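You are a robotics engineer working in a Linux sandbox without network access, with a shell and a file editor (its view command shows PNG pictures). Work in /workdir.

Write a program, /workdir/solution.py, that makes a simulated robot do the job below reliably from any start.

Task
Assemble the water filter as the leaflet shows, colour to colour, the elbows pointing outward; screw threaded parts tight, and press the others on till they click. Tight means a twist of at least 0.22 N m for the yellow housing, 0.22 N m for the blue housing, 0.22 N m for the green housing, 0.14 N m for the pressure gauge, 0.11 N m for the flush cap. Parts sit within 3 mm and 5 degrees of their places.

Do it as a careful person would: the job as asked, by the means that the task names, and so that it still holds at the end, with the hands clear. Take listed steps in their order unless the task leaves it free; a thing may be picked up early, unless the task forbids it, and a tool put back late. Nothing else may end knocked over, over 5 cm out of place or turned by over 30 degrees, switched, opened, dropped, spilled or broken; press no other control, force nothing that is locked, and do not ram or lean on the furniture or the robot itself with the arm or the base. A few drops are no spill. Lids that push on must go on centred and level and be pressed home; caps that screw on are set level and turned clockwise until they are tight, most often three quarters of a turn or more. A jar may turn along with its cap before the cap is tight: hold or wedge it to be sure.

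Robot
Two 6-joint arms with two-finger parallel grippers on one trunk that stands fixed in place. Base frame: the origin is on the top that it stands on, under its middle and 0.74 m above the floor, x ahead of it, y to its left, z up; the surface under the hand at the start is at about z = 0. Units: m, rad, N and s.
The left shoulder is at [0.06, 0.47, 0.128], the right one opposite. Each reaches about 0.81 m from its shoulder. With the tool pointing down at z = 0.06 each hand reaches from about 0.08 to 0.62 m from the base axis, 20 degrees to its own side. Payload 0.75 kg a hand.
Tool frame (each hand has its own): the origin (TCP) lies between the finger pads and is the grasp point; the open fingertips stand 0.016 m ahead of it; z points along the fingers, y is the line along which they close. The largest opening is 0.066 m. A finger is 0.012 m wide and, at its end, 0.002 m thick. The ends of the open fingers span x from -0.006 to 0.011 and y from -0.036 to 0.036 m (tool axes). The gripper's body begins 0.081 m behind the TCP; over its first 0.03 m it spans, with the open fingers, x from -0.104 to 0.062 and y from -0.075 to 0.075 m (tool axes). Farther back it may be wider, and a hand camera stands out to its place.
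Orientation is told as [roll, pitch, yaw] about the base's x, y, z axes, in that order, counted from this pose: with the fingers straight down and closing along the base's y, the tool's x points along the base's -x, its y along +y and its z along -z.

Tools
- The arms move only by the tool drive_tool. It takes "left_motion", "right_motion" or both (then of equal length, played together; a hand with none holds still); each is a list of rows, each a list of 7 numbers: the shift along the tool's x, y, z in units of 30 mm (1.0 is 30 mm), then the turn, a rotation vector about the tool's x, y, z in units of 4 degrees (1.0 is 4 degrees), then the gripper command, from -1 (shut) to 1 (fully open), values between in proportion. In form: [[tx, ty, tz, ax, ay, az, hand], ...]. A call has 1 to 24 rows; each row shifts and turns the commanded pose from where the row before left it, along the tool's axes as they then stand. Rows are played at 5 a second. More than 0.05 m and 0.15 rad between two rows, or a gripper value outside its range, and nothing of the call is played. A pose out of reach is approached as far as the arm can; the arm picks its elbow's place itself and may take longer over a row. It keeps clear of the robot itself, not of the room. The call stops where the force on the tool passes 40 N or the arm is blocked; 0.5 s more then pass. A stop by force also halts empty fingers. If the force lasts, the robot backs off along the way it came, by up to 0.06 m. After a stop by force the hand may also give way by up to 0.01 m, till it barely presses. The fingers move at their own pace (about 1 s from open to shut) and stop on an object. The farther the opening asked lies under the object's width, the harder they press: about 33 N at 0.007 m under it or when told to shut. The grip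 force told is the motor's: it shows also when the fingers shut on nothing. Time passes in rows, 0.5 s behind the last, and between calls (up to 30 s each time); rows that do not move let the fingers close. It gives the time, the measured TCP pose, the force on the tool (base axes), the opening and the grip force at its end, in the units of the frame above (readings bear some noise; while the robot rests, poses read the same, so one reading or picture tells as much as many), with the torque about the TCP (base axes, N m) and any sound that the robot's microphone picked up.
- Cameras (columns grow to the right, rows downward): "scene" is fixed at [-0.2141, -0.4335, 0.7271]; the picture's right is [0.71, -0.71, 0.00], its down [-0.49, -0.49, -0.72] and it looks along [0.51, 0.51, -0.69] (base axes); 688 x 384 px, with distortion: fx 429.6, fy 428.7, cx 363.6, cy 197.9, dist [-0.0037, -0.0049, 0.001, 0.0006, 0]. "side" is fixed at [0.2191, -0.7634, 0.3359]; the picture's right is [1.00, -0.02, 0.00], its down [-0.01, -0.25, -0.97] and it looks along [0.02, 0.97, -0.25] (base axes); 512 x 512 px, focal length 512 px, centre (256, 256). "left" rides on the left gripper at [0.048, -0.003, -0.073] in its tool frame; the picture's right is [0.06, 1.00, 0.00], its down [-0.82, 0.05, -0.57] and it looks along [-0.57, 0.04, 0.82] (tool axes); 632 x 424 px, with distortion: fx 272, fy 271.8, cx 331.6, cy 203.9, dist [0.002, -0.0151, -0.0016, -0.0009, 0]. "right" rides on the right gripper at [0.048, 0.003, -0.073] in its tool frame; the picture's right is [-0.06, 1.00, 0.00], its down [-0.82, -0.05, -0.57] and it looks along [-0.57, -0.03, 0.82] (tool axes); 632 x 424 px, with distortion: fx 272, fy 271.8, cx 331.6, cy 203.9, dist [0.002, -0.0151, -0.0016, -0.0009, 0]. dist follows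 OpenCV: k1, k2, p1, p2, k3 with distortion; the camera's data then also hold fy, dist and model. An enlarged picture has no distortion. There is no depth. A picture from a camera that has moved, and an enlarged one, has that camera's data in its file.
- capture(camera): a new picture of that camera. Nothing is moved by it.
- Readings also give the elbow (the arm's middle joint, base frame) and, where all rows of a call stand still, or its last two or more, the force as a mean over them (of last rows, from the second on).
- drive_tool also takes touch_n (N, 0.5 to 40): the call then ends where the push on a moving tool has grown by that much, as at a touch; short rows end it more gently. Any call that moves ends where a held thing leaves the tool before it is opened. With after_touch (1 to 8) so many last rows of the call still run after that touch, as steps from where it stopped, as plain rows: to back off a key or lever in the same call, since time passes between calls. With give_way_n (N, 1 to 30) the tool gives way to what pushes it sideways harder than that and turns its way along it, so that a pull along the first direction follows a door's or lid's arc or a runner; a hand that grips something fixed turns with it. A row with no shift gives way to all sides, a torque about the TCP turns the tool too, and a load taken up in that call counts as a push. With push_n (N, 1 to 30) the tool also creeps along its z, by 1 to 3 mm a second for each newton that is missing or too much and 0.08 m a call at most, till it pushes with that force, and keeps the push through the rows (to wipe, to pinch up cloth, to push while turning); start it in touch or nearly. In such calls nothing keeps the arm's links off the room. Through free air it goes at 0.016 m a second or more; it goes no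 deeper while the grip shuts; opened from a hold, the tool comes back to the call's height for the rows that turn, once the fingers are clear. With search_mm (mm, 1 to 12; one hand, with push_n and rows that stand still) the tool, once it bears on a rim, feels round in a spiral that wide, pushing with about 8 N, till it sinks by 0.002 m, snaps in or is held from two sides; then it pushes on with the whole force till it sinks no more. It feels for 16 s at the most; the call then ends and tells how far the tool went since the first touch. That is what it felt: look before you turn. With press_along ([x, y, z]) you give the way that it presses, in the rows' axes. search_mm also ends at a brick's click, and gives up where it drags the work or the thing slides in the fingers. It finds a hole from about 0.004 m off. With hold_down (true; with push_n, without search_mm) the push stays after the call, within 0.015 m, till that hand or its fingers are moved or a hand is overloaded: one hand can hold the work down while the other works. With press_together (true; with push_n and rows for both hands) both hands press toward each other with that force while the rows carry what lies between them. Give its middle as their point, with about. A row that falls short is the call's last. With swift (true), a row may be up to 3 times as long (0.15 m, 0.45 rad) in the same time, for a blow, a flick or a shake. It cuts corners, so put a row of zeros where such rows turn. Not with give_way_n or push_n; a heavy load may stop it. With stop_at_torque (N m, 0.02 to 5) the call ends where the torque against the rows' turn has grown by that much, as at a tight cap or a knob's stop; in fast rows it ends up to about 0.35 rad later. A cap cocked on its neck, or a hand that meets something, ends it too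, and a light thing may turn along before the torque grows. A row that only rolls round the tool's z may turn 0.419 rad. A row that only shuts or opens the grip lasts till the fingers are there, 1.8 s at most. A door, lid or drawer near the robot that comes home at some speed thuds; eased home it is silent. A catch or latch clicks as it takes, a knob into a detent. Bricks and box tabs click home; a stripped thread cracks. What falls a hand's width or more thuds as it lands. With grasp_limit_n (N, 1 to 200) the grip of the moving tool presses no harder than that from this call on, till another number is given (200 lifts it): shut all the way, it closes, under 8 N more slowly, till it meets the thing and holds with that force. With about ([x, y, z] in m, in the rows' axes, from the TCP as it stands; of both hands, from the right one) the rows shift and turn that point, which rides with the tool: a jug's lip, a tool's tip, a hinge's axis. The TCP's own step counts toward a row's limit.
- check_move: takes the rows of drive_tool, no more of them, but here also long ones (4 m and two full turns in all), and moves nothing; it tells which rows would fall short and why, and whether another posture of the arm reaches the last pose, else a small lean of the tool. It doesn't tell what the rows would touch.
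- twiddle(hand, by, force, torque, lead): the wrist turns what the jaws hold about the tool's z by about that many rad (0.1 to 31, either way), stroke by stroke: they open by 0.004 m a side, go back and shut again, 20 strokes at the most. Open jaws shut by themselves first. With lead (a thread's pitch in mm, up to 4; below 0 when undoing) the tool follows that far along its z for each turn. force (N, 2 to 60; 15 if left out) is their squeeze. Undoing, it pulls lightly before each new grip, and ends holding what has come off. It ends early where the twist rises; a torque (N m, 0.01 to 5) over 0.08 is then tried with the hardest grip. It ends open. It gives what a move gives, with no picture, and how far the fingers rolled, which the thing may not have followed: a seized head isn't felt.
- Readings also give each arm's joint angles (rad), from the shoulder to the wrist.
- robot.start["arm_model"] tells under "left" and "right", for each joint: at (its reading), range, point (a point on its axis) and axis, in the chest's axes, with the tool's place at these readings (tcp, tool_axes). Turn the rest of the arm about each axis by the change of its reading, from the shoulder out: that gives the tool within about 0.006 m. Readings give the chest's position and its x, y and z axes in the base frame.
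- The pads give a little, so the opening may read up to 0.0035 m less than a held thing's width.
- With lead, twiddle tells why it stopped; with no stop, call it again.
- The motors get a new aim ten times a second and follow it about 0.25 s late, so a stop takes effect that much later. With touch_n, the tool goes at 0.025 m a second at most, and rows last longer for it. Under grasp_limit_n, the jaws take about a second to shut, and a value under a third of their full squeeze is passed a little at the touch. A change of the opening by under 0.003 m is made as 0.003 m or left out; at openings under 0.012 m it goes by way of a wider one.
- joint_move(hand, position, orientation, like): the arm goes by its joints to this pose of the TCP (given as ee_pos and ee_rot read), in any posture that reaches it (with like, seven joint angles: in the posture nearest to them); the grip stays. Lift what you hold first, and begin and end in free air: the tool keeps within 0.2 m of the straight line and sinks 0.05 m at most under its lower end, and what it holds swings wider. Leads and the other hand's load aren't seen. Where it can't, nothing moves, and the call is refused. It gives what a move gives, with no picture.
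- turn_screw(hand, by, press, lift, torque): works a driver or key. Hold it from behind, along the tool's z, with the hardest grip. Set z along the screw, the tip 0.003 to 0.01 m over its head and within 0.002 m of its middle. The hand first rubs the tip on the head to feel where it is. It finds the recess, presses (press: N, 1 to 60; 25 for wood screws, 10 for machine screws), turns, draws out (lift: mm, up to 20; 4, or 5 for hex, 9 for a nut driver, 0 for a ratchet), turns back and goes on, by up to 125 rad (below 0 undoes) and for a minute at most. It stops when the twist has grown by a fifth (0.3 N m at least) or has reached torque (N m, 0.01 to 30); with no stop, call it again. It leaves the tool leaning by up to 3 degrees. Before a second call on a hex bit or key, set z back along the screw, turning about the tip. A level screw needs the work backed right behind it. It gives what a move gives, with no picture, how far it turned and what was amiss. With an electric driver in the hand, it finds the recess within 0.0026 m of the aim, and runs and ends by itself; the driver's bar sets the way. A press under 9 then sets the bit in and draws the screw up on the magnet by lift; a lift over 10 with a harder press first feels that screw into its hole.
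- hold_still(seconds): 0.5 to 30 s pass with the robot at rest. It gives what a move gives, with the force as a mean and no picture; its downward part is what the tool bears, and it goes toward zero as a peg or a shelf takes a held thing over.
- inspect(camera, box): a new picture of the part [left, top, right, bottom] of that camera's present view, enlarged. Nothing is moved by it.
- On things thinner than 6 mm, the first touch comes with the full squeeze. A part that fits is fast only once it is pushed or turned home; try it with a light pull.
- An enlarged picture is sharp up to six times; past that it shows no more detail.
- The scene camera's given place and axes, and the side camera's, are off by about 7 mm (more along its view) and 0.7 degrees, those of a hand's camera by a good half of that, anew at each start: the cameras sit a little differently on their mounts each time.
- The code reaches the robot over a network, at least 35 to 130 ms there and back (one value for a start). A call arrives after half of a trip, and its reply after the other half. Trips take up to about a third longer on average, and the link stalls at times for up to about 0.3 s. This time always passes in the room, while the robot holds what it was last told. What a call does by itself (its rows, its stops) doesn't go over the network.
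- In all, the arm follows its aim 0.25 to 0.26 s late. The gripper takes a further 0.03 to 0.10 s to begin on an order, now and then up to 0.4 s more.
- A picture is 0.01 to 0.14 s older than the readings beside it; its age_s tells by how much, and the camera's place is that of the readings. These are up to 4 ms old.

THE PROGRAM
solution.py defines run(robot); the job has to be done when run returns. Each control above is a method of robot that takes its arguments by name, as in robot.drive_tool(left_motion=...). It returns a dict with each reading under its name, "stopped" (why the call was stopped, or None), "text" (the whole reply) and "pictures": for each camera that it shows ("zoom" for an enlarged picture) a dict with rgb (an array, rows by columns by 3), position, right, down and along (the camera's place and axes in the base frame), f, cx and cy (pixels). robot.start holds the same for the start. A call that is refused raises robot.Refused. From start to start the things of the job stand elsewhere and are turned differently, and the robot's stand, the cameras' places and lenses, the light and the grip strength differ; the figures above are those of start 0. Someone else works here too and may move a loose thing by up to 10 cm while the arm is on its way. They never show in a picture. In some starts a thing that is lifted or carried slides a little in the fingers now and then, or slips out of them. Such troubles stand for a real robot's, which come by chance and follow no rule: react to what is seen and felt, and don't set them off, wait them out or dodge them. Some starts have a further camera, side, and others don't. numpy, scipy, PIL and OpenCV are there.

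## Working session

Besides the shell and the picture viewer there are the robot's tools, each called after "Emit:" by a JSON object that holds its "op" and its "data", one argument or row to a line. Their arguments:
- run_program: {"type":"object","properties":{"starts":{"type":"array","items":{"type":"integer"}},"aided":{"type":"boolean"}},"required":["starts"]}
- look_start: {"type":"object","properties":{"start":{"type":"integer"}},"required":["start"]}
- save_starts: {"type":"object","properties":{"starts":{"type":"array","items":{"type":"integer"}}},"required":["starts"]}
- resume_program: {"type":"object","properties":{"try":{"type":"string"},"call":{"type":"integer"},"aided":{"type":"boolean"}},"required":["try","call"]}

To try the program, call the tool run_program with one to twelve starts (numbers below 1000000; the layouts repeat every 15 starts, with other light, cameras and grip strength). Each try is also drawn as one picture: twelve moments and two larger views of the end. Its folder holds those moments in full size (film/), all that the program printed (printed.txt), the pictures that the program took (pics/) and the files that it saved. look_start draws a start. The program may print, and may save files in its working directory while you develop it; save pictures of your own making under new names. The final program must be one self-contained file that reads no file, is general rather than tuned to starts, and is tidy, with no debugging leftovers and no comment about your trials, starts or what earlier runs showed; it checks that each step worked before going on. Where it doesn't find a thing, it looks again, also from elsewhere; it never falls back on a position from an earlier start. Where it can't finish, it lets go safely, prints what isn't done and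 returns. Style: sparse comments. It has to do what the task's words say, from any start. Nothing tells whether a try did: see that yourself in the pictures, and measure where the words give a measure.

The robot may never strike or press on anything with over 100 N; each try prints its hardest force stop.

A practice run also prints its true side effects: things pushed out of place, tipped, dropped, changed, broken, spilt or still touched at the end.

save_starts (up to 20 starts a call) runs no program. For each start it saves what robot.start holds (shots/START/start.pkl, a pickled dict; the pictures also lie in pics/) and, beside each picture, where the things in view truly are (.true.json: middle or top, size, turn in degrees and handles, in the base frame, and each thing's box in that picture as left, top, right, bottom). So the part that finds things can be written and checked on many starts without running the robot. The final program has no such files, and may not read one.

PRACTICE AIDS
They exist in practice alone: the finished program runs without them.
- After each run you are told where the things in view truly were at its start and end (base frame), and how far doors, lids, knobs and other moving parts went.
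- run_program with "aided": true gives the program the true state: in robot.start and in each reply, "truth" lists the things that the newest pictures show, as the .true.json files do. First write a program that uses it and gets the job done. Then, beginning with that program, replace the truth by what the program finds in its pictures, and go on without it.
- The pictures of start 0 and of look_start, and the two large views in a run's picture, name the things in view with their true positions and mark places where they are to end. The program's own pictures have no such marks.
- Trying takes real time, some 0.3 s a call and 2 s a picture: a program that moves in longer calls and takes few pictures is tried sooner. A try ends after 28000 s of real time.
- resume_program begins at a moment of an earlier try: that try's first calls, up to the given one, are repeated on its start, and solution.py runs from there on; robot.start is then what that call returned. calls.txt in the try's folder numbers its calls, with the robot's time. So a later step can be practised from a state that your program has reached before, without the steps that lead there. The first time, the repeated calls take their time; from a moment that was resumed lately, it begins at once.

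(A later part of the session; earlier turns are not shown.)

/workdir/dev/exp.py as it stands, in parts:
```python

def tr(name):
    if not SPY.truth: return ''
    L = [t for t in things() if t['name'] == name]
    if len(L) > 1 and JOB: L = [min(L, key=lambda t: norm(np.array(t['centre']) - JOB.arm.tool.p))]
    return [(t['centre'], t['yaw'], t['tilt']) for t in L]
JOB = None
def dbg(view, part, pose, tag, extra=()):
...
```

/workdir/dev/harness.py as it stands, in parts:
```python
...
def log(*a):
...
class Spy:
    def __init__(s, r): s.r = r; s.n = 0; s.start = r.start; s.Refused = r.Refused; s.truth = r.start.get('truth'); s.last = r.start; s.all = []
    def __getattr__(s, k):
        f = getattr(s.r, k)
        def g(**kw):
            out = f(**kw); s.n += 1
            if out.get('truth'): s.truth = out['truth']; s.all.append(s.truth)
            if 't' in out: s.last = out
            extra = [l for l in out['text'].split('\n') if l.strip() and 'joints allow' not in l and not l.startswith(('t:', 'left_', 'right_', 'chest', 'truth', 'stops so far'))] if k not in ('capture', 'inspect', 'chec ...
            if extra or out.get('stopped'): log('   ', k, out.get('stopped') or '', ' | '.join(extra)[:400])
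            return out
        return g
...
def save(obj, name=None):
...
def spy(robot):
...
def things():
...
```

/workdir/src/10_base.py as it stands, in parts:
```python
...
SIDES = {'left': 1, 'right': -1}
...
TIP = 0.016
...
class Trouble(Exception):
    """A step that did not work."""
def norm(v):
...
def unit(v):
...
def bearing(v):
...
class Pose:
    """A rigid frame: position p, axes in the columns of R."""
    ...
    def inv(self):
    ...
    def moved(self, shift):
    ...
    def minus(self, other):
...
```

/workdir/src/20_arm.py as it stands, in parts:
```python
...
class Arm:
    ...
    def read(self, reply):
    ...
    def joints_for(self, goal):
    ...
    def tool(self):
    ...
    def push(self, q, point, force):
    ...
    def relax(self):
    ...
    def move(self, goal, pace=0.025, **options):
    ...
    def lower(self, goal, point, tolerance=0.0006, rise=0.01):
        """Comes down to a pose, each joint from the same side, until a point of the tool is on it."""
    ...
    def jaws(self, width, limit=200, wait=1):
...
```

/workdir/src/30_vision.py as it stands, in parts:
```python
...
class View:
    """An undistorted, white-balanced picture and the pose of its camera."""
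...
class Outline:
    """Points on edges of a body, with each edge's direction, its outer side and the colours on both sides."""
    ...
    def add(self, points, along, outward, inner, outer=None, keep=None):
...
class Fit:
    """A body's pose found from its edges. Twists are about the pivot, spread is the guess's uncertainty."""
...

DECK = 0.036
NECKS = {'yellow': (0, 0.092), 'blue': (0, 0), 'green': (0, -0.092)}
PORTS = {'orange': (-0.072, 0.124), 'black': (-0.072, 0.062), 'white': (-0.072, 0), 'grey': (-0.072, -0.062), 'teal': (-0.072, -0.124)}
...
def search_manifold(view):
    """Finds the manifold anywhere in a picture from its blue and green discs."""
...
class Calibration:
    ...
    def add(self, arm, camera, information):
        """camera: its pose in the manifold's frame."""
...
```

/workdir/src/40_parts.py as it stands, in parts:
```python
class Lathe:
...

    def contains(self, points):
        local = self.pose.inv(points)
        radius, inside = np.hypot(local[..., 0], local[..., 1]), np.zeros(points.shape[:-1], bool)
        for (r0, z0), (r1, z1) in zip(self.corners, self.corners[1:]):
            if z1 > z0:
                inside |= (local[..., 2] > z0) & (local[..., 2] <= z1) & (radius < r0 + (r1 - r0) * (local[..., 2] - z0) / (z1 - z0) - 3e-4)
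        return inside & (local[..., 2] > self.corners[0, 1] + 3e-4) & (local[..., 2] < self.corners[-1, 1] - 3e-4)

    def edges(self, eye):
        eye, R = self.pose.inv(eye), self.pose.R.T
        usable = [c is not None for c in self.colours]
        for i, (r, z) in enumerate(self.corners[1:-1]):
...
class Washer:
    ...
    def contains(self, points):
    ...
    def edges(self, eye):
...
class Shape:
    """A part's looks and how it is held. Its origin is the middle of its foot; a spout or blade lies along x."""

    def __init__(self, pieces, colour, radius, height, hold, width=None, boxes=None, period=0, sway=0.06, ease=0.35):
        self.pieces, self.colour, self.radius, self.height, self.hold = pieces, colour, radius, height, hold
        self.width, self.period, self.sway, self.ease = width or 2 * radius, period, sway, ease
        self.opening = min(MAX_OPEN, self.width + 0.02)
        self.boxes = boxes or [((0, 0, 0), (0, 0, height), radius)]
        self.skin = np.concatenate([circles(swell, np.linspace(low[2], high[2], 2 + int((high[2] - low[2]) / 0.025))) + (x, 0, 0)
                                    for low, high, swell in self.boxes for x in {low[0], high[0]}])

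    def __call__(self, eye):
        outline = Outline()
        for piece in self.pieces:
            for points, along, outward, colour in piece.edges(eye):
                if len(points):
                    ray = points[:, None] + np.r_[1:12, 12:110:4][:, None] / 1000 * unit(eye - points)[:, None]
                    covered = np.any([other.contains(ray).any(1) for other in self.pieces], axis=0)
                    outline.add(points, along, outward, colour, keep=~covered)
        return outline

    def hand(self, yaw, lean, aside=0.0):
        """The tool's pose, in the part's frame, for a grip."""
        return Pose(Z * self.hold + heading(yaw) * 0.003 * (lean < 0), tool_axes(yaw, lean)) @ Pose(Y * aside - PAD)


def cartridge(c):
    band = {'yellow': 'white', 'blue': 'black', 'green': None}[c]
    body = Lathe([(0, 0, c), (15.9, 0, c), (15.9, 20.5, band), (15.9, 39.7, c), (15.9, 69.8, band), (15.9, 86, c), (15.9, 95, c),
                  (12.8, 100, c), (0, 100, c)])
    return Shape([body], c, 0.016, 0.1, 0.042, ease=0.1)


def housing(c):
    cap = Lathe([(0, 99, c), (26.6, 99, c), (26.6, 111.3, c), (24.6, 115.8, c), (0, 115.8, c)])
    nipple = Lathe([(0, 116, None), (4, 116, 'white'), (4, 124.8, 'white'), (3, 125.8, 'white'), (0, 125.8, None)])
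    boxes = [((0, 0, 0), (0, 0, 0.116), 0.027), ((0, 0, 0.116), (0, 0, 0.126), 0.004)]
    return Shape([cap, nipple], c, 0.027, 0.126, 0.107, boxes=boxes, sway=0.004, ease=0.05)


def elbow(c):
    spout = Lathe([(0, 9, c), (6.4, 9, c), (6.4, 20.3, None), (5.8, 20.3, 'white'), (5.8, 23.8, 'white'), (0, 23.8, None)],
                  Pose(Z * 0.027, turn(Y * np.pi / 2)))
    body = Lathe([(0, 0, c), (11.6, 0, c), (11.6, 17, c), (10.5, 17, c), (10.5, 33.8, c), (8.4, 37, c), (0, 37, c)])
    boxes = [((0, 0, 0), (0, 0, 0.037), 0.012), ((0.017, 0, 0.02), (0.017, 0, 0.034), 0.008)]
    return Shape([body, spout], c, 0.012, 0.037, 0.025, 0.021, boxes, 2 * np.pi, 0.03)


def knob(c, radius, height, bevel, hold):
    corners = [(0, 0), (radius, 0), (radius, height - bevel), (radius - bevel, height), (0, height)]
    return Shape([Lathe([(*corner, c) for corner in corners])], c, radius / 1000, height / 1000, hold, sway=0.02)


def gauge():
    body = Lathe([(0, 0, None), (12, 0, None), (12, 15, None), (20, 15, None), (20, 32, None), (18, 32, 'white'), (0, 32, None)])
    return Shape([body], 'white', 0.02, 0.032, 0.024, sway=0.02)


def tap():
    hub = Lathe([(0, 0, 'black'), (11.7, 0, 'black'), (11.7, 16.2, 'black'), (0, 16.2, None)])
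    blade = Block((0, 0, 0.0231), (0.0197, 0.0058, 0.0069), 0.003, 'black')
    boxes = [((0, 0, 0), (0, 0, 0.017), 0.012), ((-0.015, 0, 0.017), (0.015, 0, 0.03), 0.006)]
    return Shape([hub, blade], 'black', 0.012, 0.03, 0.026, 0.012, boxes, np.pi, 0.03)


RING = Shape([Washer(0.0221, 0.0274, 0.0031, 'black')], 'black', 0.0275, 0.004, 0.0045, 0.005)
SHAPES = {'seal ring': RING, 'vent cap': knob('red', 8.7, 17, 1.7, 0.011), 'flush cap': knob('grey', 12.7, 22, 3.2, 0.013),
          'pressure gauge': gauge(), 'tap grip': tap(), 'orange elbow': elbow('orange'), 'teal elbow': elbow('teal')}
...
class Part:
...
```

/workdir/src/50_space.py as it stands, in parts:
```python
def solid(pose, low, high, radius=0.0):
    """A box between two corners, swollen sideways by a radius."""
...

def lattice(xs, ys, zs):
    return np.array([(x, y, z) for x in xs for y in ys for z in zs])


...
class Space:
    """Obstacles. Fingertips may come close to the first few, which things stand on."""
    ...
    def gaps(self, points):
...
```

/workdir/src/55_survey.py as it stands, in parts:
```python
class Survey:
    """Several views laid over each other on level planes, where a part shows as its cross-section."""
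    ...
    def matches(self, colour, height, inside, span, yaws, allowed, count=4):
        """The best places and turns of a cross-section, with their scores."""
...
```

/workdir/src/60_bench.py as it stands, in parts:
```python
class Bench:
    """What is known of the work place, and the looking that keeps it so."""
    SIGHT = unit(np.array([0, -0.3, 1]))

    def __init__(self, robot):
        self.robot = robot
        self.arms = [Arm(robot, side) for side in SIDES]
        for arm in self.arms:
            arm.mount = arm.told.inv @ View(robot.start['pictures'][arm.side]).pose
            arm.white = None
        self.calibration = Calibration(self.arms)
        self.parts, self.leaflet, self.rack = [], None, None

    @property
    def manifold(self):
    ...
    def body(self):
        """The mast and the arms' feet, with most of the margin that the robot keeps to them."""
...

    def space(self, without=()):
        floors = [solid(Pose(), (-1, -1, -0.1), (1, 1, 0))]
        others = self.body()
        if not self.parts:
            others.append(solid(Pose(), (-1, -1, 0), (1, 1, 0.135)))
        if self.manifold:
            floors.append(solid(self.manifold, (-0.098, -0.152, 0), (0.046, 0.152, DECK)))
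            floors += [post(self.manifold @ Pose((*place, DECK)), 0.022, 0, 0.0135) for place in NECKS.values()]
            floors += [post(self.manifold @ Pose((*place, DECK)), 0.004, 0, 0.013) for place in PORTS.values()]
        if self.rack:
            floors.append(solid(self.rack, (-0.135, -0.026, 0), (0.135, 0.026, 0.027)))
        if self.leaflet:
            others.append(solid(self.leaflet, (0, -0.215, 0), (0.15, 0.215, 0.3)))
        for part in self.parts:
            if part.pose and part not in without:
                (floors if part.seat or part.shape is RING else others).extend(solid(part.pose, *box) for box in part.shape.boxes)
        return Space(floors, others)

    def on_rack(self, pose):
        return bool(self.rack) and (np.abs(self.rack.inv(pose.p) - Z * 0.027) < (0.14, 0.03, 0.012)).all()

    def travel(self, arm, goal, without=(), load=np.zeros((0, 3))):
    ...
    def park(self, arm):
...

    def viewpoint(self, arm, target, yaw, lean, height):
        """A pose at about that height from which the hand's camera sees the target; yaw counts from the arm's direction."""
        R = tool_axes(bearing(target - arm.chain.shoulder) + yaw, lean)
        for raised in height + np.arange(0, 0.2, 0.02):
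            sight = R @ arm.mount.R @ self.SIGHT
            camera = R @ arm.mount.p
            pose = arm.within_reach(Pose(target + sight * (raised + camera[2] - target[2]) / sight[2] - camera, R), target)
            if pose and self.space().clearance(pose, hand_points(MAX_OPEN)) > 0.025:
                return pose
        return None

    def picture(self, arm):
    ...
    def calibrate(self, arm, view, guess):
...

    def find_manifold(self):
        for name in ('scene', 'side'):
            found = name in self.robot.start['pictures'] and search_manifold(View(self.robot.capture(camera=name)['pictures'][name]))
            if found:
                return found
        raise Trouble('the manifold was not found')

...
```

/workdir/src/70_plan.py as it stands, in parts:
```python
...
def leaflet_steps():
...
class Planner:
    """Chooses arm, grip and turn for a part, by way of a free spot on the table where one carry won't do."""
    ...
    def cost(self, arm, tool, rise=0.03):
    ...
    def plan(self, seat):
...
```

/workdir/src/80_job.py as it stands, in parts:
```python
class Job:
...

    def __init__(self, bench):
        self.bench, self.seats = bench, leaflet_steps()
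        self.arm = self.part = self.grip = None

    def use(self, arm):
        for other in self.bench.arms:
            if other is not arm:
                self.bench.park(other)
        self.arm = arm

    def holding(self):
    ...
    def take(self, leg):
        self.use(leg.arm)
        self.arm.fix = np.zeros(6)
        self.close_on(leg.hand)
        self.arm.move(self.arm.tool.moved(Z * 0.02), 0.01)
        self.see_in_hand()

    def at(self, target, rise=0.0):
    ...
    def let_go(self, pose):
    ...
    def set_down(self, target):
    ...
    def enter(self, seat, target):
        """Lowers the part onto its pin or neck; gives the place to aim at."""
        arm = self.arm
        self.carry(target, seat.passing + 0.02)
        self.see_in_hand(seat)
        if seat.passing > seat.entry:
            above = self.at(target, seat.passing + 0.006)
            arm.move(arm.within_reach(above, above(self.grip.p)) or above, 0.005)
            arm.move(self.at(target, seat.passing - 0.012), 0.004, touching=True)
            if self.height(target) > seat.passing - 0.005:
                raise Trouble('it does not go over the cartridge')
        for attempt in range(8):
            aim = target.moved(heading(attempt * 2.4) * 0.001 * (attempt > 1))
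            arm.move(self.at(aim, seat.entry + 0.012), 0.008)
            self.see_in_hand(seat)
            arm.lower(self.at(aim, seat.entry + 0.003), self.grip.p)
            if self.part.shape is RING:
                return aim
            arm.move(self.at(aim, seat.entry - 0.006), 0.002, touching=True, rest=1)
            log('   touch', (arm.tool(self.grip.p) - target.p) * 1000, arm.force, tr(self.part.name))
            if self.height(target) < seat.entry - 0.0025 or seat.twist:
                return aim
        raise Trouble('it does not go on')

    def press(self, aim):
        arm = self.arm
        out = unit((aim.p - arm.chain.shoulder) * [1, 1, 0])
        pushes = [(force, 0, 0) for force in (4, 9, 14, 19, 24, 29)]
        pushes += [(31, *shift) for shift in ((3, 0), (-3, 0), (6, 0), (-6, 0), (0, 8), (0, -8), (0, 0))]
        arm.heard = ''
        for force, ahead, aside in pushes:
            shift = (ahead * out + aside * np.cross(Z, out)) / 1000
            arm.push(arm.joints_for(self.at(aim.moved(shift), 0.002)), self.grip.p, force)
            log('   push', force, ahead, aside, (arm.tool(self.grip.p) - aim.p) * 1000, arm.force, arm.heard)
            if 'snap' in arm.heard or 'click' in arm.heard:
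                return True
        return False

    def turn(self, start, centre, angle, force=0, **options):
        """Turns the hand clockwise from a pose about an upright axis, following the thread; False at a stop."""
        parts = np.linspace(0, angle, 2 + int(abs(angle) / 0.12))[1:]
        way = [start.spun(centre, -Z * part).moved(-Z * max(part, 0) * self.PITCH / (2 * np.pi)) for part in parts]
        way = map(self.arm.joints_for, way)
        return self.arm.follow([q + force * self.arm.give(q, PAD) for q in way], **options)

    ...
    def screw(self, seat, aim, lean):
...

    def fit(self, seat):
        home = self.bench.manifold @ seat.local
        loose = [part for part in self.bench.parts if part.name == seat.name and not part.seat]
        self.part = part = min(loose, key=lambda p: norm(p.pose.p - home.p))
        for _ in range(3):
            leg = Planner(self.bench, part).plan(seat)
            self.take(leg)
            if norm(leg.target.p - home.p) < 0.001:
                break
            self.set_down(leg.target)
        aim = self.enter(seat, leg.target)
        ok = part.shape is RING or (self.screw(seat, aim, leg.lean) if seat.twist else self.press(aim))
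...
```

```bash
cd /workdir && python3 - <<'E'
p='src/40_parts.py'; s=open(p).read()
s=s.replace('''    """A part's looks and how it is held. Its origin is the middle of its foot; a spout or blade lies along x."""

    def __init__(self, pieces, colour, radius, height, hold, width=None, boxes=None, period=0, sway=0.06, ease=0.35):
        self.pieces, self.colour, self.radius, self.height, self.hold = pieces, colour, radius, height, hold
''','''    """A part's looks and how it is held. Its origin is the middle of its foot; a spout or blade lies along x."""

    def __init__(self, pieces, colour, radius, height, level, hold, width=None, boxes=None, period=0, sway=0.06, ease=0.35):
        self.pieces, self.colour, self.radius, self.height, self.level, self.hold = pieces, colour, radius, height, level, hold
''')
s=s.replace('''    def __call__(self, eye):
        outline = Outline()
        for piece in self.pieces:
            for points, along, outward, colour in piece.edges(eye):
                if len(points):
                    ray = points[:, None] + np.r_[1:12, 12:110:4][:, None] / 1000 * unit(eye - points)[:, None]
                    covered = np.any([other.contains(ray).any(1) for other in self.pieces], axis=0)
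                    outline.add(points, along, outward, colour, keep=~covered)
''','''    def contains(self, points):
        return np.any([piece.contains(points) for piece in self.pieces], axis=0)

    def __call__(self, eye):
        outline = Outline()
        for piece in self.pieces:
            for points, along, outward, colour in piece.edges(eye):
                if len(points):
                    ray = points[:, None] + np.r_[1:12, 12:110:4][:, None] / 1000 * unit(eye - points)[:, None]
                    outline.add(points, along, outward, colour, keep=~self.contains(ray).any(1))
''')
s=s.replace("c, 0.016, 0.1, 0.042, ease","c, 0.016, 0.1, 0.093, 0.042, ease")
s=s.replace("c, 0.027, 0.126, 0.107, boxes","c, 0.027, 0.126, 0.11, 0.107, boxes")
s=s.replace("c, 0.012, 0.037, 0.025, 0.021","c, 0.012, 0.037, 0.027, 0.025, 0.021")
s=s.replace("radius / 1000, height / 1000, hold, sway","radius / 1000, height / 1000, 0.77 * height / 1000, hold, sway")
s=s.replace("'white', 0.02, 0.032, 0.024, sway","'white', 0.02, 0.032, 0.0315, 0.024, sway")
s=s.replace("'black', 0.012, 0.03, 0.026, 0.012","'black', 0.012, 0.03, 0.025, 0.026, 0.012")
s=s.replace("'black', 0.0275, 0.004, 0.0045, 0.005","'black', 0.0275, 0.004, 0.002, 0.0045, 0.005")
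open(p,'w').write(s)

p='src/60_bench.py'; s=open(p).read()
i=s.index("    def find_manifold(self):")
s=s[:i]+'''    def look(self, arm, target, yaw, lean, height):
        """A picture of a place; None where the hand can't get in front of it."""
        pose = self.viewpoint(arm, np.array(target), yaw * arm.sign, lean, height)
        if pose:
            self.travel(arm, pose)
            return self.picture(arm)
        return None

    def overviews(self):
        for name in ('scene', 'side'):
            if name in self.robot.start['pictures']:
                yield View(self.robot.capture(camera=name)['pictures'][name])
        for arm in self.arms:
            for x, y in ((0.28, 0.03), (0.16, 0.1), (0.42, 0.1), (0.3, 0.22)):
                yield self.look(arm, (x, y * arm.sign, DECK), 0, 0, 0.27)
            self.park(arm)

    def start_up(self):
        for arm in self.arms:
            self.park(arm)
        found = next(filter(None, map(search_manifold, filter(None, self.overviews()))), None)
        if not found:
            raise Trouble('the manifold was not found')
        self.calibration.manifold = Pose(found.p * [1, 1, 0], turn(Z * bearing(found.R[:, 0])))
        for arm in self.arms:
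            self.use(arm)
            known = 0
            for yaw, lean, height in self.BEARINGS * 2:
                view = known < len(self.BEARINGS) and self.look(arm, self.manifold((-0.03, 0.04 * arm.sign, DECK)), yaw, lean, height)
                guess = view and (self.manifold if known >= 2 else search_manifold(view))
                known += bool(guess) and self.calibrate(arm, view, guess)
            if known < 4:
                raise Trouble(f'the {arm.side} camera does not make out the manifold')

    def survey(self):
        """Looks over the whole table with both hands and finds the loose parts anew."""
        self.rounds += 1
        views, self.surveyed = [], False
        for arm in self.arms:
            self.use(arm)
            arm.fix = np.zeros(6)
            for x, y, yaw, lean in self.SIGHTS:
                views.append(self.look(arm, (x, y * arm.sign, 0.03), yaw + 0.3 * np.sin(2.2 * self.rounds), lean, 0.25))
        survey, grid = Survey([view for view in views if view]), Survey.GRID
        table = (Space([], self.body()).gaps(grid.reshape(-1, 3)).min(1).reshape(grid.shape[:2]) > -0.03) & ~over(self.deck(), grid, 0.006)
        if not self.leaflet:
            score, foot = survey.matches('plain', 0.002, lambda points: (np.abs(points - X * 0.03) < (0.03, 0.21, 1)).all(-1), 0.23,
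                                         np.arange(-0.6, 0.61, 0.03), table & (grid[..., 0] > self.manifold.p[0]), 1)[0]
            log('leaflet', score, foot.p, bearing(foot.R[:, 0]))
            self.leaflet = foot if score > 0.25 else None
        if self.leaflet:
            table &= ~over(solid(self.leaflet, (0, -0.215, 0), (0.3, 0.215, 0)), grid, 0.004)
        for name, shape in SHAPES.items():
            loose = [part for part in self.parts if part.name == name and not part.seat]
            floors = [(0, table)]
            if shape is RING:
                floors.append((RACK, over(self.shelf(), grid) if self.rack else table))
            found = [(score, pose.moved(Z * floor)) for floor, cells in floors if loose for score, pose in survey.matches(
                shape.colour, floor + shape.level, lambda points: shape.contains(points + Z * shape.level), shape.span,
                np.arange(0, shape.period or 0.1, np.pi / 12), cells, len(loose))]
            for part in loose:
                score, pose = max(found, key=first_item, default=(0, None))
                log('found', name, score, pose and pose.p * 1000)
                part.pose = pose if score > (0.33 if shape is RING else 0.45) else None
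                found = [other for other in found if norm((other[1].p - pose.p)[:2]) > shape.radius]
                if part.pose:
                    table &= np.linalg.norm((grid - pose.p)[..., :2], axis=-1) > shape.radius + 0.004
        rings = np.array([part.pose.p for part in self.parts if part.shape is RING and part.pose and part.pose.p[2] > 0.02])
        if not self.rack and len(rings) == 3:
            middle = rings.mean(0)
            self.rack = Pose(middle * [1, 1, 0], turn(Z * bearing(np.linalg.svd(rings - middle)[2][0])))
        self.surveyed = True
'''
s=s.replace('''    SIGHT = unit(np.array([0, -0.3, 1]))
''','''    SIGHT = unit(np.array([0, -0.3, 1]))
    BEARINGS = [(0, 0.2, 0.26), (1.3, 0.1, 0.2), (0.6, 0.55, 0.18), (0, 0, 0.17), (-0.6, 0.55, 0.18), (-1.3, 0.1, 0.2), (-0.5, -0.2, 0.24)]
    SIGHTS = [(0.12, 0.12, 0, 0), (0.3, 0.2, 0, -0.2), (0.36, 0.02, 0, 0.1), (0.5, 0.14, 0, 0.1), (0.6, 0.05, 0.5, 0.5), (0.48, 0.36, 0, 0),
              (0.36, 0.3, 1.2, 0), (0.26, 0.38, 0, -0.2), (0.12, 0.3, 0, -0.2), (0.2, 0.25, -1.2, 0)]
''')
s=s.replace("def __init__(self, robot):","def __init__(self, robot, names):")
s=s.replace("self.parts, self.leaflet, self.rack = [], None, None","self.parts, self.leaflet, self.rack = [Part(name) for name in names], None, None\n        self.rounds, self.surveyed = -1, False")
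s=s.replace('''    def space(self, without=()):''','''    def deck(self):
        return solid(self.manifold, (-0.098, -0.152, 0), (0.046, 0.152, DECK))

    def shelf(self):
        return solid(self.rack, (-0.135, -0.026, 0), (0.135, 0.026, RACK))

    def space(self, without=()):''')
s=s.replace("if not self.parts:","if not self.surveyed:")
s=s.replace("floors.append(solid(self.manifold, (-0.098, -0.152, 0), (0.046, 0.152, DECK)))","floors.append(self.deck())")
s=s.replace("floors.append(solid(self.rack, (-0.135, -0.026, 0), (0.135, 0.026, 0.027)))","floors.append(self.shelf())")
s=s.replace("others.append(solid(self.leaflet, (0, -0.215, 0), (0.15, 0.215, 0.3)))","others.append(solid(self.leaflet @ Pose(R=turn(Y * np.pi / 6)), (0, -0.22, 0), (0.15, 0.22, 0.3)))")
s=s.replace("- Z * 0.027) <","- Z * RACK) <")
s=s.replace('''    def viewpoint(self''','''    def use(self, arm):
        for other in self.arms:
            if other is not arm:
                self.park(other)

    def viewpoint(self''')
open(p,'w').write(s)

p='src/40_parts.py'; s=open(p).read()
s=s.replace('''                                    for low, high, swell in self.boxes for x in {low[0], high[0]}])
''','''                                    for low, high, swell in self.boxes for x in {low[0], high[0]}])
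        self.span = np.hypot(*self.skin[:, :2].T).max()
''')
open(p,'w').write(s)
p='src/30_vision.py'; s=open(p).read()
s=s.replace("DECK = 0.036\n","DECK, RACK = 0.036, 0.027\n")
open(p,'w').write(s)
p='src/50_space.py'; s=open(p).read()
s=s.replace('''def lattice(''','''def over(box, points, margin=0.0):
    frame, half, _ = box
    return (np.abs(frame.inv(points)) - half)[..., :2].max(-1) < margin


def lattice(''')
open(p,'w').write(s)

p='src/80_job.py'; s=open(p).read()
s=s.replace('''    def __init__(self, bench):
        self.bench, self.seats = bench, leaflet_steps()
        self.arm = self.part = self.grip = None

    def use(self, arm):
        for other in self.bench.arms:
            if other is not arm:
                self.bench.park(other)
        self.arm = arm
''','''    def __init__(self, robot):
        self.seats = leaflet_steps()
        self.bench = Bench(robot, [seat.name for seat in self.seats])
        self.arm = self.part = self.grip = None
''')
s=s.replace('''        self.use(leg.arm)
        self.arm.fix = np.zeros(6)
''','''        self.bench.use(leg.arm)
        self.arm = leg.arm
        self.arm.fix = np.zeros(6)
''')
s=s.replace("if self.height(target) < seat.entry - 0.0025 or seat.twist:","if self.height(target) < seat.entry - 0.0025 or seat.passing > seat.entry:")
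i=s.index("    def press(self, aim):"); j=s.index("    def turn(self")
s=s[:i]+'''    def bear_down(self, goal, point, pushes, steer=0.0):
        """Presses a point of the tool down with each force and sideways shift in turn, until the click."""
        arm, drift = self.arm, np.zeros(3)
        out = unit((goal.p - arm.chain.shoulder) * [1, 1, 0])
        for force, ahead, aside in pushes:
            if 'snap' in arm.heard:
                break
            try:
                arm.push(arm.joints_for(goal.moved(drift + ahead * out + aside * np.cross(Z, out))), point, force)
            except Trouble:
                break
            drift += steer * (goal(point) - arm.tool(point)) * [1, 1, 0]
            log('   push', force, ahead, aside, (arm.tool(point) - goal(point)) * 1000, arm.force, arm.heard, tr(self.part.name))

    def press(self, seat, aim):
        arm, shape = self.arm, self.part.shape
        pushes = [(force, 0, 0) for force in ((4, 9, 14, 19, 24) if shape.period < 4 else (4,))]
        if seat.entry > 0.015:
            pushes += [(28, 0, 0)] + [(30, *shift) for shift in ((0.003, 0), (-0.003, 0), (0.006, 0), (-0.006, 0), (0, 0.008), (0, -0.008), (0, 0))]
        self.bear_down(self.at(aim, 0.002), self.grip.p, pushes)
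        R = arm.tool.R
        self.let_go(aim.moved(Z * 0.004 * ('snap' not in arm.heard)))
        if 'snap' not in arm.heard:
            self.see_seated()
            arm.jaws(0, 15)
            top = Pose(aim.p + Z * (shape.height + 0.004), R) @ Pose(-Z * TIP)
            arm.lower(top.moved(Z * 0.006), Z * TIP, 0.001)
            self.bear_down(top, Z * TIP, [(force, 0, 0) for force in (4, 8, 12, 16, 20, 24, 28, 32, 35)], 0.7)
            arm.relax()
            arm.move(top.moved(Z * 0.01))
            arm.jaws(shape.opening)
        return 'snap' in arm.heard

'''+s[j:]
i=s.index("    def fit(self, seat):")
s=s[:i]+'''    def see_seated(self):
        part, view = self.part, self.bench.picture(self.arm)
        fit = Fit(view, part.shape, part.pose, [0.0006, 0.0006, 0.004, 1e-4, 1e-4, 0.2 if part.shape.period else 1e-4], (8, 4, 2))
        log('   seated', fit.pose.minus(part.pose) * 1000, fit.count, fit.share, tr(part.name)); dbg(view, part, fit.pose, 'seated')
        return fit

    def fit(self, seat):
        home = self.bench.manifold @ seat.local
        loose = [part for part in self.bench.parts if part.name == seat.name and part.pose and not part.seat]
        if not loose:
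            raise Trouble('it was not found')
        self.part = part = min(loose, key=lambda p: norm(p.pose.p - home.p))
        for _ in range(3):
            leg = Planner(self.bench, part).plan(seat)
            self.take(leg)
            if norm(leg.target.p - home.p) < 0.001:
                break
            self.set_down(leg.target)
        else:
            raise Trouble('no hand gets it to its seat')
        self.arm.heard = ''
        aim = self.enter(seat, leg.target)
        if seat.twist or part.shape is RING:
            ok = part.shape is RING or self.screw(seat, aim, leg.lean)
            self.let_go(leg.target)
        else:
            ok = self.press(seat, aim)
        part.pose = leg.target
        self.see_seated()
        log('END', seat.label, ok, tr(part.name))
        part.seat, seat.part, seat.done = seat, part, True

    def recover(self):
        """Frees the hand and finds the loose parts anew."""
        arm, part = self.arm, self.part
        if arm:
            if self.grip and self.holding():
                arm.move(arm.tool.moved(Z * 0.02), 0.005)
                part.pose = arm.tool @ self.grip
                planner = Planner(self.bench, part)
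                spots = [Pose(spot, turn(Z * yaw)) for spot in planner.spots([arm]) for yaw in planner.YAWS[::2]]
                self.set_down(min(spots, key=lambda spot: planner.cost(arm, self.at(spot))))
            else:
                self.grip = None
                arm.jaws(part.shape.opening)
        self.bench.survey()

    def work(self):
        if not self.bench.surveyed:
            self.bench.start_up()
            self.bench.survey()
        for seat in self.seats:
            for attempt in range(3):
                if seat.done:
                    break
                save((self, None)); log('STEP', seat.label)
                try:
                    self.fit(seat)
                except Trouble as trouble:
                    log('TROUBLE', seat.label, trouble, tr(seat.name))
                    self.recover()
            if not seat.done:
                return
        for arm in self.bench.arms:
            self.bench.park(arm)
'''
open(p,'w').write(s)

p='dev/harness.py'; s=open(p).read()
s=s.replace("s.truth = out['truth']; s.all.append(s.truth)","s.truth = out['truth']; s.watch(out)")
s=s.replace('''    def __getattr__(s, k):''','''    def watch(s, out):
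        now = things(); old = s.__dict__.setdefault('old', {}); L = out if 't' in out else s.last
        for name in {t['name'] for t in now}:
            P = [t for t in now if t['name'] == name]
            for t in P:
                c = np.array(t['centre']); d = min([norm(c - o) for o in old.get(name, [])], default=0)
                far = min(norm(c - L[k + '_ee_pos']) for k in SIDES)
                if d > 0.004 and far > (0.075 if 'housing' in name else 0.035) and (name in old): log('MOVED', name, t['centre'], t['tilt'], 'by', d * 1000, 'hand', far * 1000)
            if len(P) >= len(old.get(name, [])): old[name] = [np.array(t['centre']) for t in P]
            else: old[name] = (old[name] + [np.array(t['centre']) for t in P])[-6:]
    def __getattr__(s, k):''')
open(p,'w').write(s)
p='dev/exp.py'; s=open(p).read()
s=s.replace("if len(L) > 1 and JOB:","if len(L) > 1 and JOB and JOB.arm:")
open(p,'w').write(s)
E
cat > dev/e1.py <<'E'
def run(robot):
    global JOB
    import traceback
    JOB = Job(spy(robot))
    try: JOB.work()
    except Exception: log('EXC', traceback.format_exc())
    log('DONE', sum(s.done for s in JOB.seats))
E
dev/mk.sh dev/harness.py dev/exp.py dev/e1.py
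```

```text
built 1506
```

Emit:
{"op": "run_program", "data": {
  "starts": [15,16,17,18],
  "aided": true
}}

```text
start 15: the program ran to its end; ended at 1516 s after 1019 calls; force stops 0; side effects: none; picture: runs/043_start15/film.png
truly, at the start (base frame, m): seal ring middle [0.322, 0.096, 0.029], turned -92.0 degrees; seal ring middle [0.318, 0.008, 0.029], turned -92.0 degrees; seal ring middle [0.315, -0.08, 0.029], turned -92.0 degrees; yellow cartridge middle [0.307, 0.317, 0.05], turned -81.0 degrees; yellow housing middle [0.441, -0.24, 0.063], turned -72.0 degrees; vent cap middle [0.102, -0.147, 0.009], turned -88.0 degrees; blue cartridge middle [0.285, 0.393, 0.05], turned -59.0 degrees; blue housing middle [0.333, -0.197, 0.063], turned -58.0 degrees; vent cap middle [0.169, -0.155, 0.009], turned -122.0 degrees; green cartridge middle [0.348, 0.255, 0.05], turned -99.0 degrees; green housing middle [0.239, -0.239, 0.063], turned -88.0 degrees; vent cap middle [0.109, -0.245, 0.009], turned -108.0 degrees; orange elbow middle [0.29, 0.249, 0.019], turned -155.0 degrees; teal elbow middle [0.128, 0.314, 0.019], turned 6.0 degrees; tap grip middle [0.189, 0.277, 0.015], turned -37.0 degrees; pressure gauge middle [0.04, 0.329, 0.016], turned -70.0 degrees
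truly, at the end (base frame, m): seal ring middle [0.213, 0.132, 0.038], turned -155.0 degrees; seal ring middle [0.213, 0.039, 0.038], turned -170.0 degrees; seal ring middle [0.212, -0.052, 0.038], turned -21.0 degrees; yellow cartridge middle [0.212, 0.132, 0.086], turned -96.0 degrees; yellow housing middle [0.212, 0.132, 0.103], turned -31.0 degrees; vent cap middle [0.212, 0.04, 0.165], turned -104.0 degrees; blue cartridge middle [0.212, 0.04, 0.086], turned -120.0 degrees; blue housing middle [0.212, 0.04, 0.103], turned 107.0 degrees; vent cap middle [0.212, 0.132, 0.165], turned -138.0 degrees; green cartridge middle [0.212, -0.052, 0.086], turned -130.0 degrees; green housing middle [0.212, -0.052, 0.103], turned 74.0 degrees; vent cap middle [0.212, -0.052, 0.165], turned -112.0 degrees; orange elbow middle [0.14, 0.17, 0.055], turned -86.0 degrees; teal elbow middle [0.139, -0.09, 0.055], turned -97.0 degrees; tap grip middle [0.14, 0.102, 0.051], turned 90.0 degrees; pressure gauge middle [0.14, 0.04, 0.052], turned -124.0 degrees

start 16: the program ran to its end; ended at 1570 s after 1030 calls; force stops 0; side effects: none; picture: runs/043_start16/film.png
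truly, at the start (base frame, m): seal ring middle [0.421, 0.106, 0.029], turned -91.0 degrees; seal ring middle [0.42, 0.018, 0.029], turned -91.0 degrees; seal ring middle [0.418, -0.07, 0.029], turned -91.0 degrees; yellow cartridge middle [0.438, 0.328, 0.05], turned -97.0 degrees; yellow housing middle [0.426, -0.273, 0.063], turned -107.0 degrees; vent cap middle [0.155, -0.08, 0.009], turned -75.0 degrees; blue cartridge middle [0.344, 0.391, 0.05], turned -95.0 degrees; blue housing middle [0.437, -0.164, 0.063], turned -84.0 degrees; vent cap middle [0.148, -0.19, 0.009], turned -118.0 degrees; green cartridge middle [0.448, 0.265, 0.05], turned -92.0 degrees; green housing middle [0.318, -0.204, 0.063], turned -99.0 degrees; vent cap middle [0.189, -0.236, 0.009], turned -116.0 degrees; orange elbow middle [0.354, 0.271, 0.019], turned 154.0 degrees; teal elbow middle [0.318, 0.33, 0.019], turned -18.0 degrees; tap grip middle [0.153, 0.207, 0.015], turned -31.0 degrees; pressure gauge middle [0.202, 0.346, 0.016], turned -88.0 degrees
truly, at the end (base frame, m): seal ring middle [0.312, 0.131, 0.038], turned -142.0 degrees; seal ring middle [0.312, 0.04, 0.038], turned -156.0 degrees; seal ring middle [0.311, -0.052, 0.038], turned -35.0 degrees; yellow cartridge middle [0.312, 0.132, 0.086], turned -66.0 degrees; yellow housing middle [0.312, 0.132, 0.103], turned 140.0 degrees; vent cap middle [0.312, 0.132, 0.165], turned -44.0 degrees; blue cartridge middle [0.312, 0.04, 0.086], turned -140.0 degrees; blue housing middle [0.312, 0.04, 0.103], turned 142.0 degrees; vent cap middle [0.312, 0.04, 0.165], turned -144.0 degrees; green cartridge middle [0.312, -0.052, 0.087], turned -166.0 degrees; green housing middle [0.312, -0.052, 0.103], turned 64.0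 degrees; vent cap middle [0.312, -0.052, 0.165], turned -114.0 degrees; orange elbow middle [0.24, 0.17, 0.055], turned -88.0 degrees; teal elbow middle [0.24, -0.09, 0.055], turned -91.0 degrees; tap grip middle [0.24, 0.102, 0.051], turned 92.0 degrees; pressure gauge middle [0.24, 0.04, 0.052], turned 29.0 degrees

start 17: the program ran to its end; ended at 1778 s after 1117 calls; force stops 0; side effects: none; picture: runs/043_start17/film.png
truly, at the start (base frame, m): seal ring middle [0.428, 0.116, 0.029], turned -91.0 degrees; seal ring middle [0.426, 0.028, 0.029], turned -91.0 degrees; seal ring middle [0.425, -0.06, 0.029], turned -91.0 degrees; yellow cartridge middle [0.397, 0.316, 0.05], turned -78.0 degrees; yellow housing middle [0.453, -0.302, 0.063], turned -56.0 degrees; vent cap middle [0.216, -0.155, 0.009], turned -74.0 degrees; blue cartridge middle [0.488, 0.315, 0.05], turned -90.0 degrees; blue housing middle [0.408, -0.178, 0.063], turned -106.0 degrees; vent cap middle [0.164, -0.188, 0.009], turned -54.0 degrees; green cartridge middle [0.471, 0.259, 0.05], turned -76.0 degrees; green housing middle [0.31, -0.196, 0.063], turned -79.0 degrees; vent cap middle [0.295, -0.311, 0.009], turned -70.0 degrees; orange elbow middle [0.406, 0.228, 0.019], turned 157.0 degrees; teal elbow middle [0.312, 0.316, 0.019], turned 3.0 degrees; tap grip middle [0.228, 0.239, 0.015], turned -12.0 degrees; pressure gauge middle [0.146, 0.249, 0.016], turned -79.0 degrees
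truly, at the end (base frame, m): seal ring middle [0.311, 0.132, 0.038], turned -141.0 degrees; seal ring middle [0.312, 0.04, 0.038], turned -153.0 degrees; seal ring middle [0.311, -0.052, 0.038], turned -35.0 degrees; yellow cartridge middle [0.311, 0.132, 0.086], turned -112.0 degrees; yellow housing middle [0.311, 0.132, 0.103], turned 173.0 degrees; vent cap middle [0.311, 0.132, 0.166], turned 11.0 degrees; blue cartridge middle [0.311, 0.04, 0.086], turned -49.0 degrees; blue housing middle [0.311, 0.04, 0.103], turned 98.0 degrees; vent cap middle [0.311, 0.04, 0.165], turned -63.0 degrees; green cartridge middle [0.312, -0.052, 0.087], turned -136.0 degrees; green housing middle [0.312, -0.052, 0.103], turned 85.0 degrees; vent cap middle [0.312, -0.052, 0.165], turned -55.0 degrees; orange elbow middle [0.464, 0.341, 0.01], turned -164.0 degrees; teal elbow middle [0.312, 0.316, 0.019], turned 3.0 degrees; tap grip middle [0.239, 0.102, 0.051], turned 99.0 degrees; pressure gauge middle [0.239, 0.04, 0.052], turned 37.0 degrees

start 18: the program ran to its end; ended at 1222 s after 959 calls; force stops 0; side effects: none; picture: runs/043_start18/film.png
truly, at the start (base frame, m): seal ring middle [0.407, 0.071, 0.029], turned -89.0 degrees; seal ring middle [0.409, -0.017, 0.029], turned -89.0 degrees; seal ring middle [0.41, -0.105, 0.029], turned -89.0 degrees; yellow cartridge middle [0.378, 0.265, 0.05], turned -91.0 degrees; yellow housing middle [0.448, -0.307, 0.063], turned -109.0 degrees; vent cap middle [0.196, -0.171, 0.009], turned -98.0 degrees; blue cartridge middle [0.511, 0.38, 0.05], turned -69.0 degrees; blue housing middle [0.409, -0.188, 0.063], turned -98.0 degrees; vent cap middle [0.153, -0.207, 0.009], turned -81.0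 degrees; green cartridge middle [0.411, 0.198, 0.05], turned -87.0 degrees; green housing middle [0.309, -0.214, 0.063], turned -106.0 degrees; vent cap middle [0.15, -0.283, 0.009], turned -118.0 degrees; orange elbow middle [0.418, 0.143, 0.019], turned 178.0 degrees; teal elbow middle [0.313, 0.256, 0.019], turned -33.0 degrees; tap grip middle [0.227, 0.265, 0.015], turned 19.0 degrees; pressure gauge middle [0.158, 0.226, 0.016], turned -91.0 degrees
truly, at the end (base frame, m): seal ring middle [0.313, 0.132, 0.038], turned -144.0 degrees; seal ring middle [0.312, 0.041, 0.038], turned -17.0 degrees; seal ring middle [0.313, -0.052, 0.038], turned -30.0 degrees; yellow cartridge middle [0.312, 0.132, 0.086], turned -118.0 degrees; yellow housing middle [0.312, 0.132, 0.103], turned 123.0 degrees; vent cap middle [0.299, 0.123, 0.165], turned -84.0 degrees; blue cartridge middle [0.312, 0.04, 0.086], turned -113.0 degrees; blue housing middle [0.312, 0.04, 0.103], turned 116.0 degrees; vent cap middle [0.138, -0.139, 0.009], turned -82.0 degrees; green cartridge middle [0.312, -0.052, 0.086], turned -131.0 degrees; green housing middle [0.312, -0.052, 0.103], turned 58.0 degrees; vent cap middle [0.15, -0.283, 0.009], turned -118.0 degrees; orange elbow middle [0.418, 0.143, 0.019], turned 178.0 degrees; teal elbow middle [0.313, 0.256, 0.019], turned -33.0 degrees; tap grip middle [0.227, 0.265, 0.015], turned 19.0 degrees; pressure gauge middle [0.158, 0.226, 0.016], turned -91.0 degrees
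```

```bash
cd /workdir; for s in 15 16 17 18; do echo "== $s"; grep -E 'TROUBLE|MOVED|EXC|DONE|Error|END.*False|thud' runs/043_start$s/log.txt | cut -c1-220 | head -24; done
```

```text
== 15
[98] MOVED seal ring [0.213, 0.132, 0.038] 0 by 15.03 hand 40.43
[117] MOVED seal ring [0.213, 0.04, 0.038] 0 by 16.16 hand 38.09
[137] MOVED seal ring [0.213, -0.052, 0.038] 0 by 15.13 hand 40.91
[1019] DONE 17
== 16
[101] MOVED seal ring [0.312, 0.132, 0.038] 0 by 16.06 hand 35.72
[119] MOVED seal ring [0.312, 0.04, 0.038] 0 by 16.03 hand 36.72
[140] MOVED seal ring [0.311, -0.052, 0.038] 0 by 16.03 hand 35.41
[951] TROUBLE teal elbow it is not where it was [([0.115, -0.053, 0.019], -90.0, 0)]
[1030] DONE 17
== 17
[101] MOVED seal ring [0.312, 0.132, 0.038] 0 by 15.0 hand 37.68
[121] MOVED seal ring [0.313, 0.04, 0.038] 0 by 17.03 hand 35.94
[143] MOVED seal ring [0.312, -0.052, 0.038] 0 by 16.0 hand 37.98
[594] TROUBLE flush cap it has slid in the fingers []
[970] MOVED orange elbow [0.464, 0.341, 0.01] 95 by 128.78 hand 203.84
[971] TROUBLE orange elbow the hand was stopped [([0.464, 0.341, 0.01], -164.0, 95)]
[1020] TROUBLE orange elbow it is not where it was [([0.464, 0.341, 0.01], -164.0, 95)]
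[1071] TROUBLE orange elbow it is not where it was [([0.464, 0.341, 0.01], -164.0, 95)]
[1117] DONE 15
== 18
[159] MOVED seal ring [0.312, -0.052, 0.038] 0 by 16.0 hand 36.43
[160] MOVED seal ring [0.312, 0.04, 0.038] 0 by 9.17 hand 91.49
[599] TROUBLE vent cap on the yellow housing it has slid in the fingers [([0.198, -0.169, 0.03], -98.0, 0)]
[786] MOVED vent cap [0.298, 0.124, 0.165] 89 by 6.32 hand 40.1
[788] END vent cap on the yellow housing False [([0.299, 0.123, 0.165], -84.0, 87)]
[799] TROUBLE vent cap on the blue housing it has slid in the fingers [([0.156, -0.206, 0.032], -81.0, 1)]
[859] TROUBLE vent cap on the blue housing it is not where it was [([0.138, -0.139, 0.009], -82.0, 0)]
[912] TROUBLE vent cap on the blue housing it is not where it was [([0.138, -0.139, 0.009], -82.0, 0)]
[959] DONE 10
```

View /workdir/runs/043_start15/film.png

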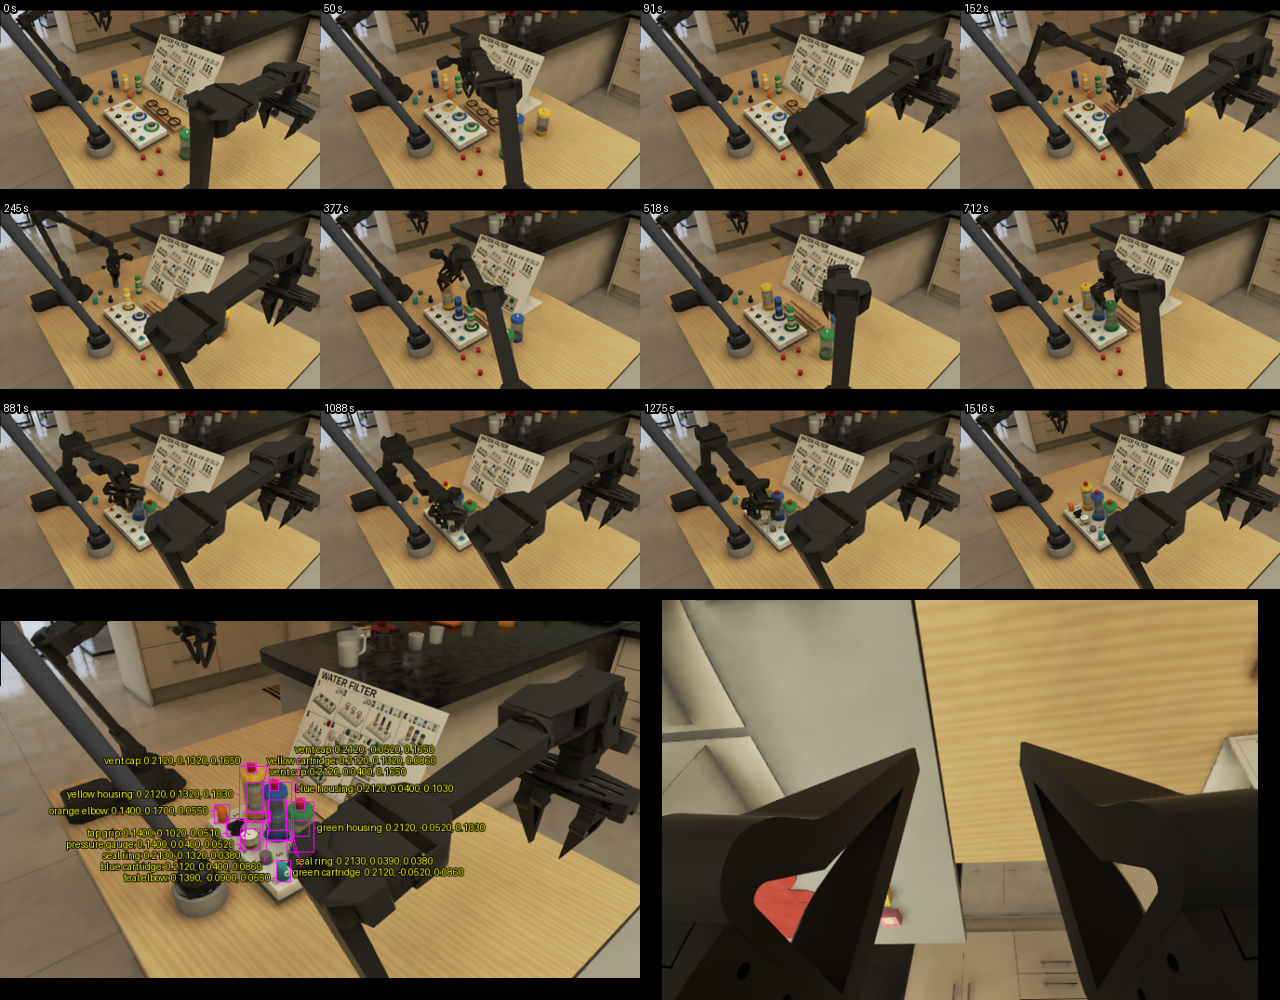

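```bash
cd /workdir && for s in 15 16 17 18; do ls -l --time-style=full-iso runs/043_start$s/{solution.py,log.txt,film.png} | awk '{print $7,$9}'; ls runs/043_start$s/pics | grep -c png; done; sed -n '/^\[59[0-9]\]/p;/^\[6[0-9][0-9]\]/p' runs/043_start18/log.txt | grep -v found | cut -c1-200 | head -50
```

```text
00:00:00.000000000 runs/043_start15/film.png
15:03:37.862774888 runs/043_start15/log.txt
14:25:22.484362007 runs/043_start15/solution.py
149
00:00:00.000000000 runs/043_start16/film.png
15:06:16.622780690 runs/043_start16/log.txt
14:25:20.678969445 runs/043_start16/solution.py
183
00:00:00.000000000 runs/043_start17/film.png
15:06:37.538781455 runs/043_start17/log.txt
14:25:23.167381857 runs/043_start17/solution.py
232
00:00:00.000000000 runs/043_start18/film.png
14:51:22.682748018 runs/043_start18/log.txt
14:25:23.404285522 runs/043_start18/solution.py
209
[592]    plan 2.15 right 0 [ 140. -100.    0.]
[594]    see [ 1.98 -1.45  1.23  0.    0.    0.  ] 42 0.58
[595]       lower [-0.07 -0.14  0.82] [ 1.68 -6.19  5.3  -3.41 -6.09  9.39]
[596]    see [-0.41 -0.61  0.45 -0.    0.    0.  ] 34 0.47
[597]    shut 16.3 [-0.18  0.   -2.18 -0.   -7.07  0.  ]
[599]    in hand [ 0.  0.  0.  0. -0.  0.] 0 0.0
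[599] TROUBLE vent cap on the yellow housing it has slid in the fingers [([0.198, -0.169, 0.03], -98.0, 0)]
[603]    in hand [-0.17 -0.9   0.15 -0.11 -1.38  0.  ] 14 0.48
[655] saved
[655] STEP vent cap on the yellow housing
[655]    direct 3.88 [(np.float64(0.04), 'left', 0), (np.float64(0.28), 'left', 0.15), (np.float64(0.89), 'left', 0.3), (np.float64(1.87), 'left', 0.45)]
```

```bash
cd /workdir && ls runs/043_start1[678]/*lost.png; python3 dev/mont.py 3 1 runs/043_start18/v059[0-9]*.png runs/043_start17/v059[0-4]*.png runs/043_start16/v0951*.png
```

```text
runs/043_start17/v0594_lost.png
runs/043_start18/v0599_lost.png
runs/043_start18/v0799_lost.png
```

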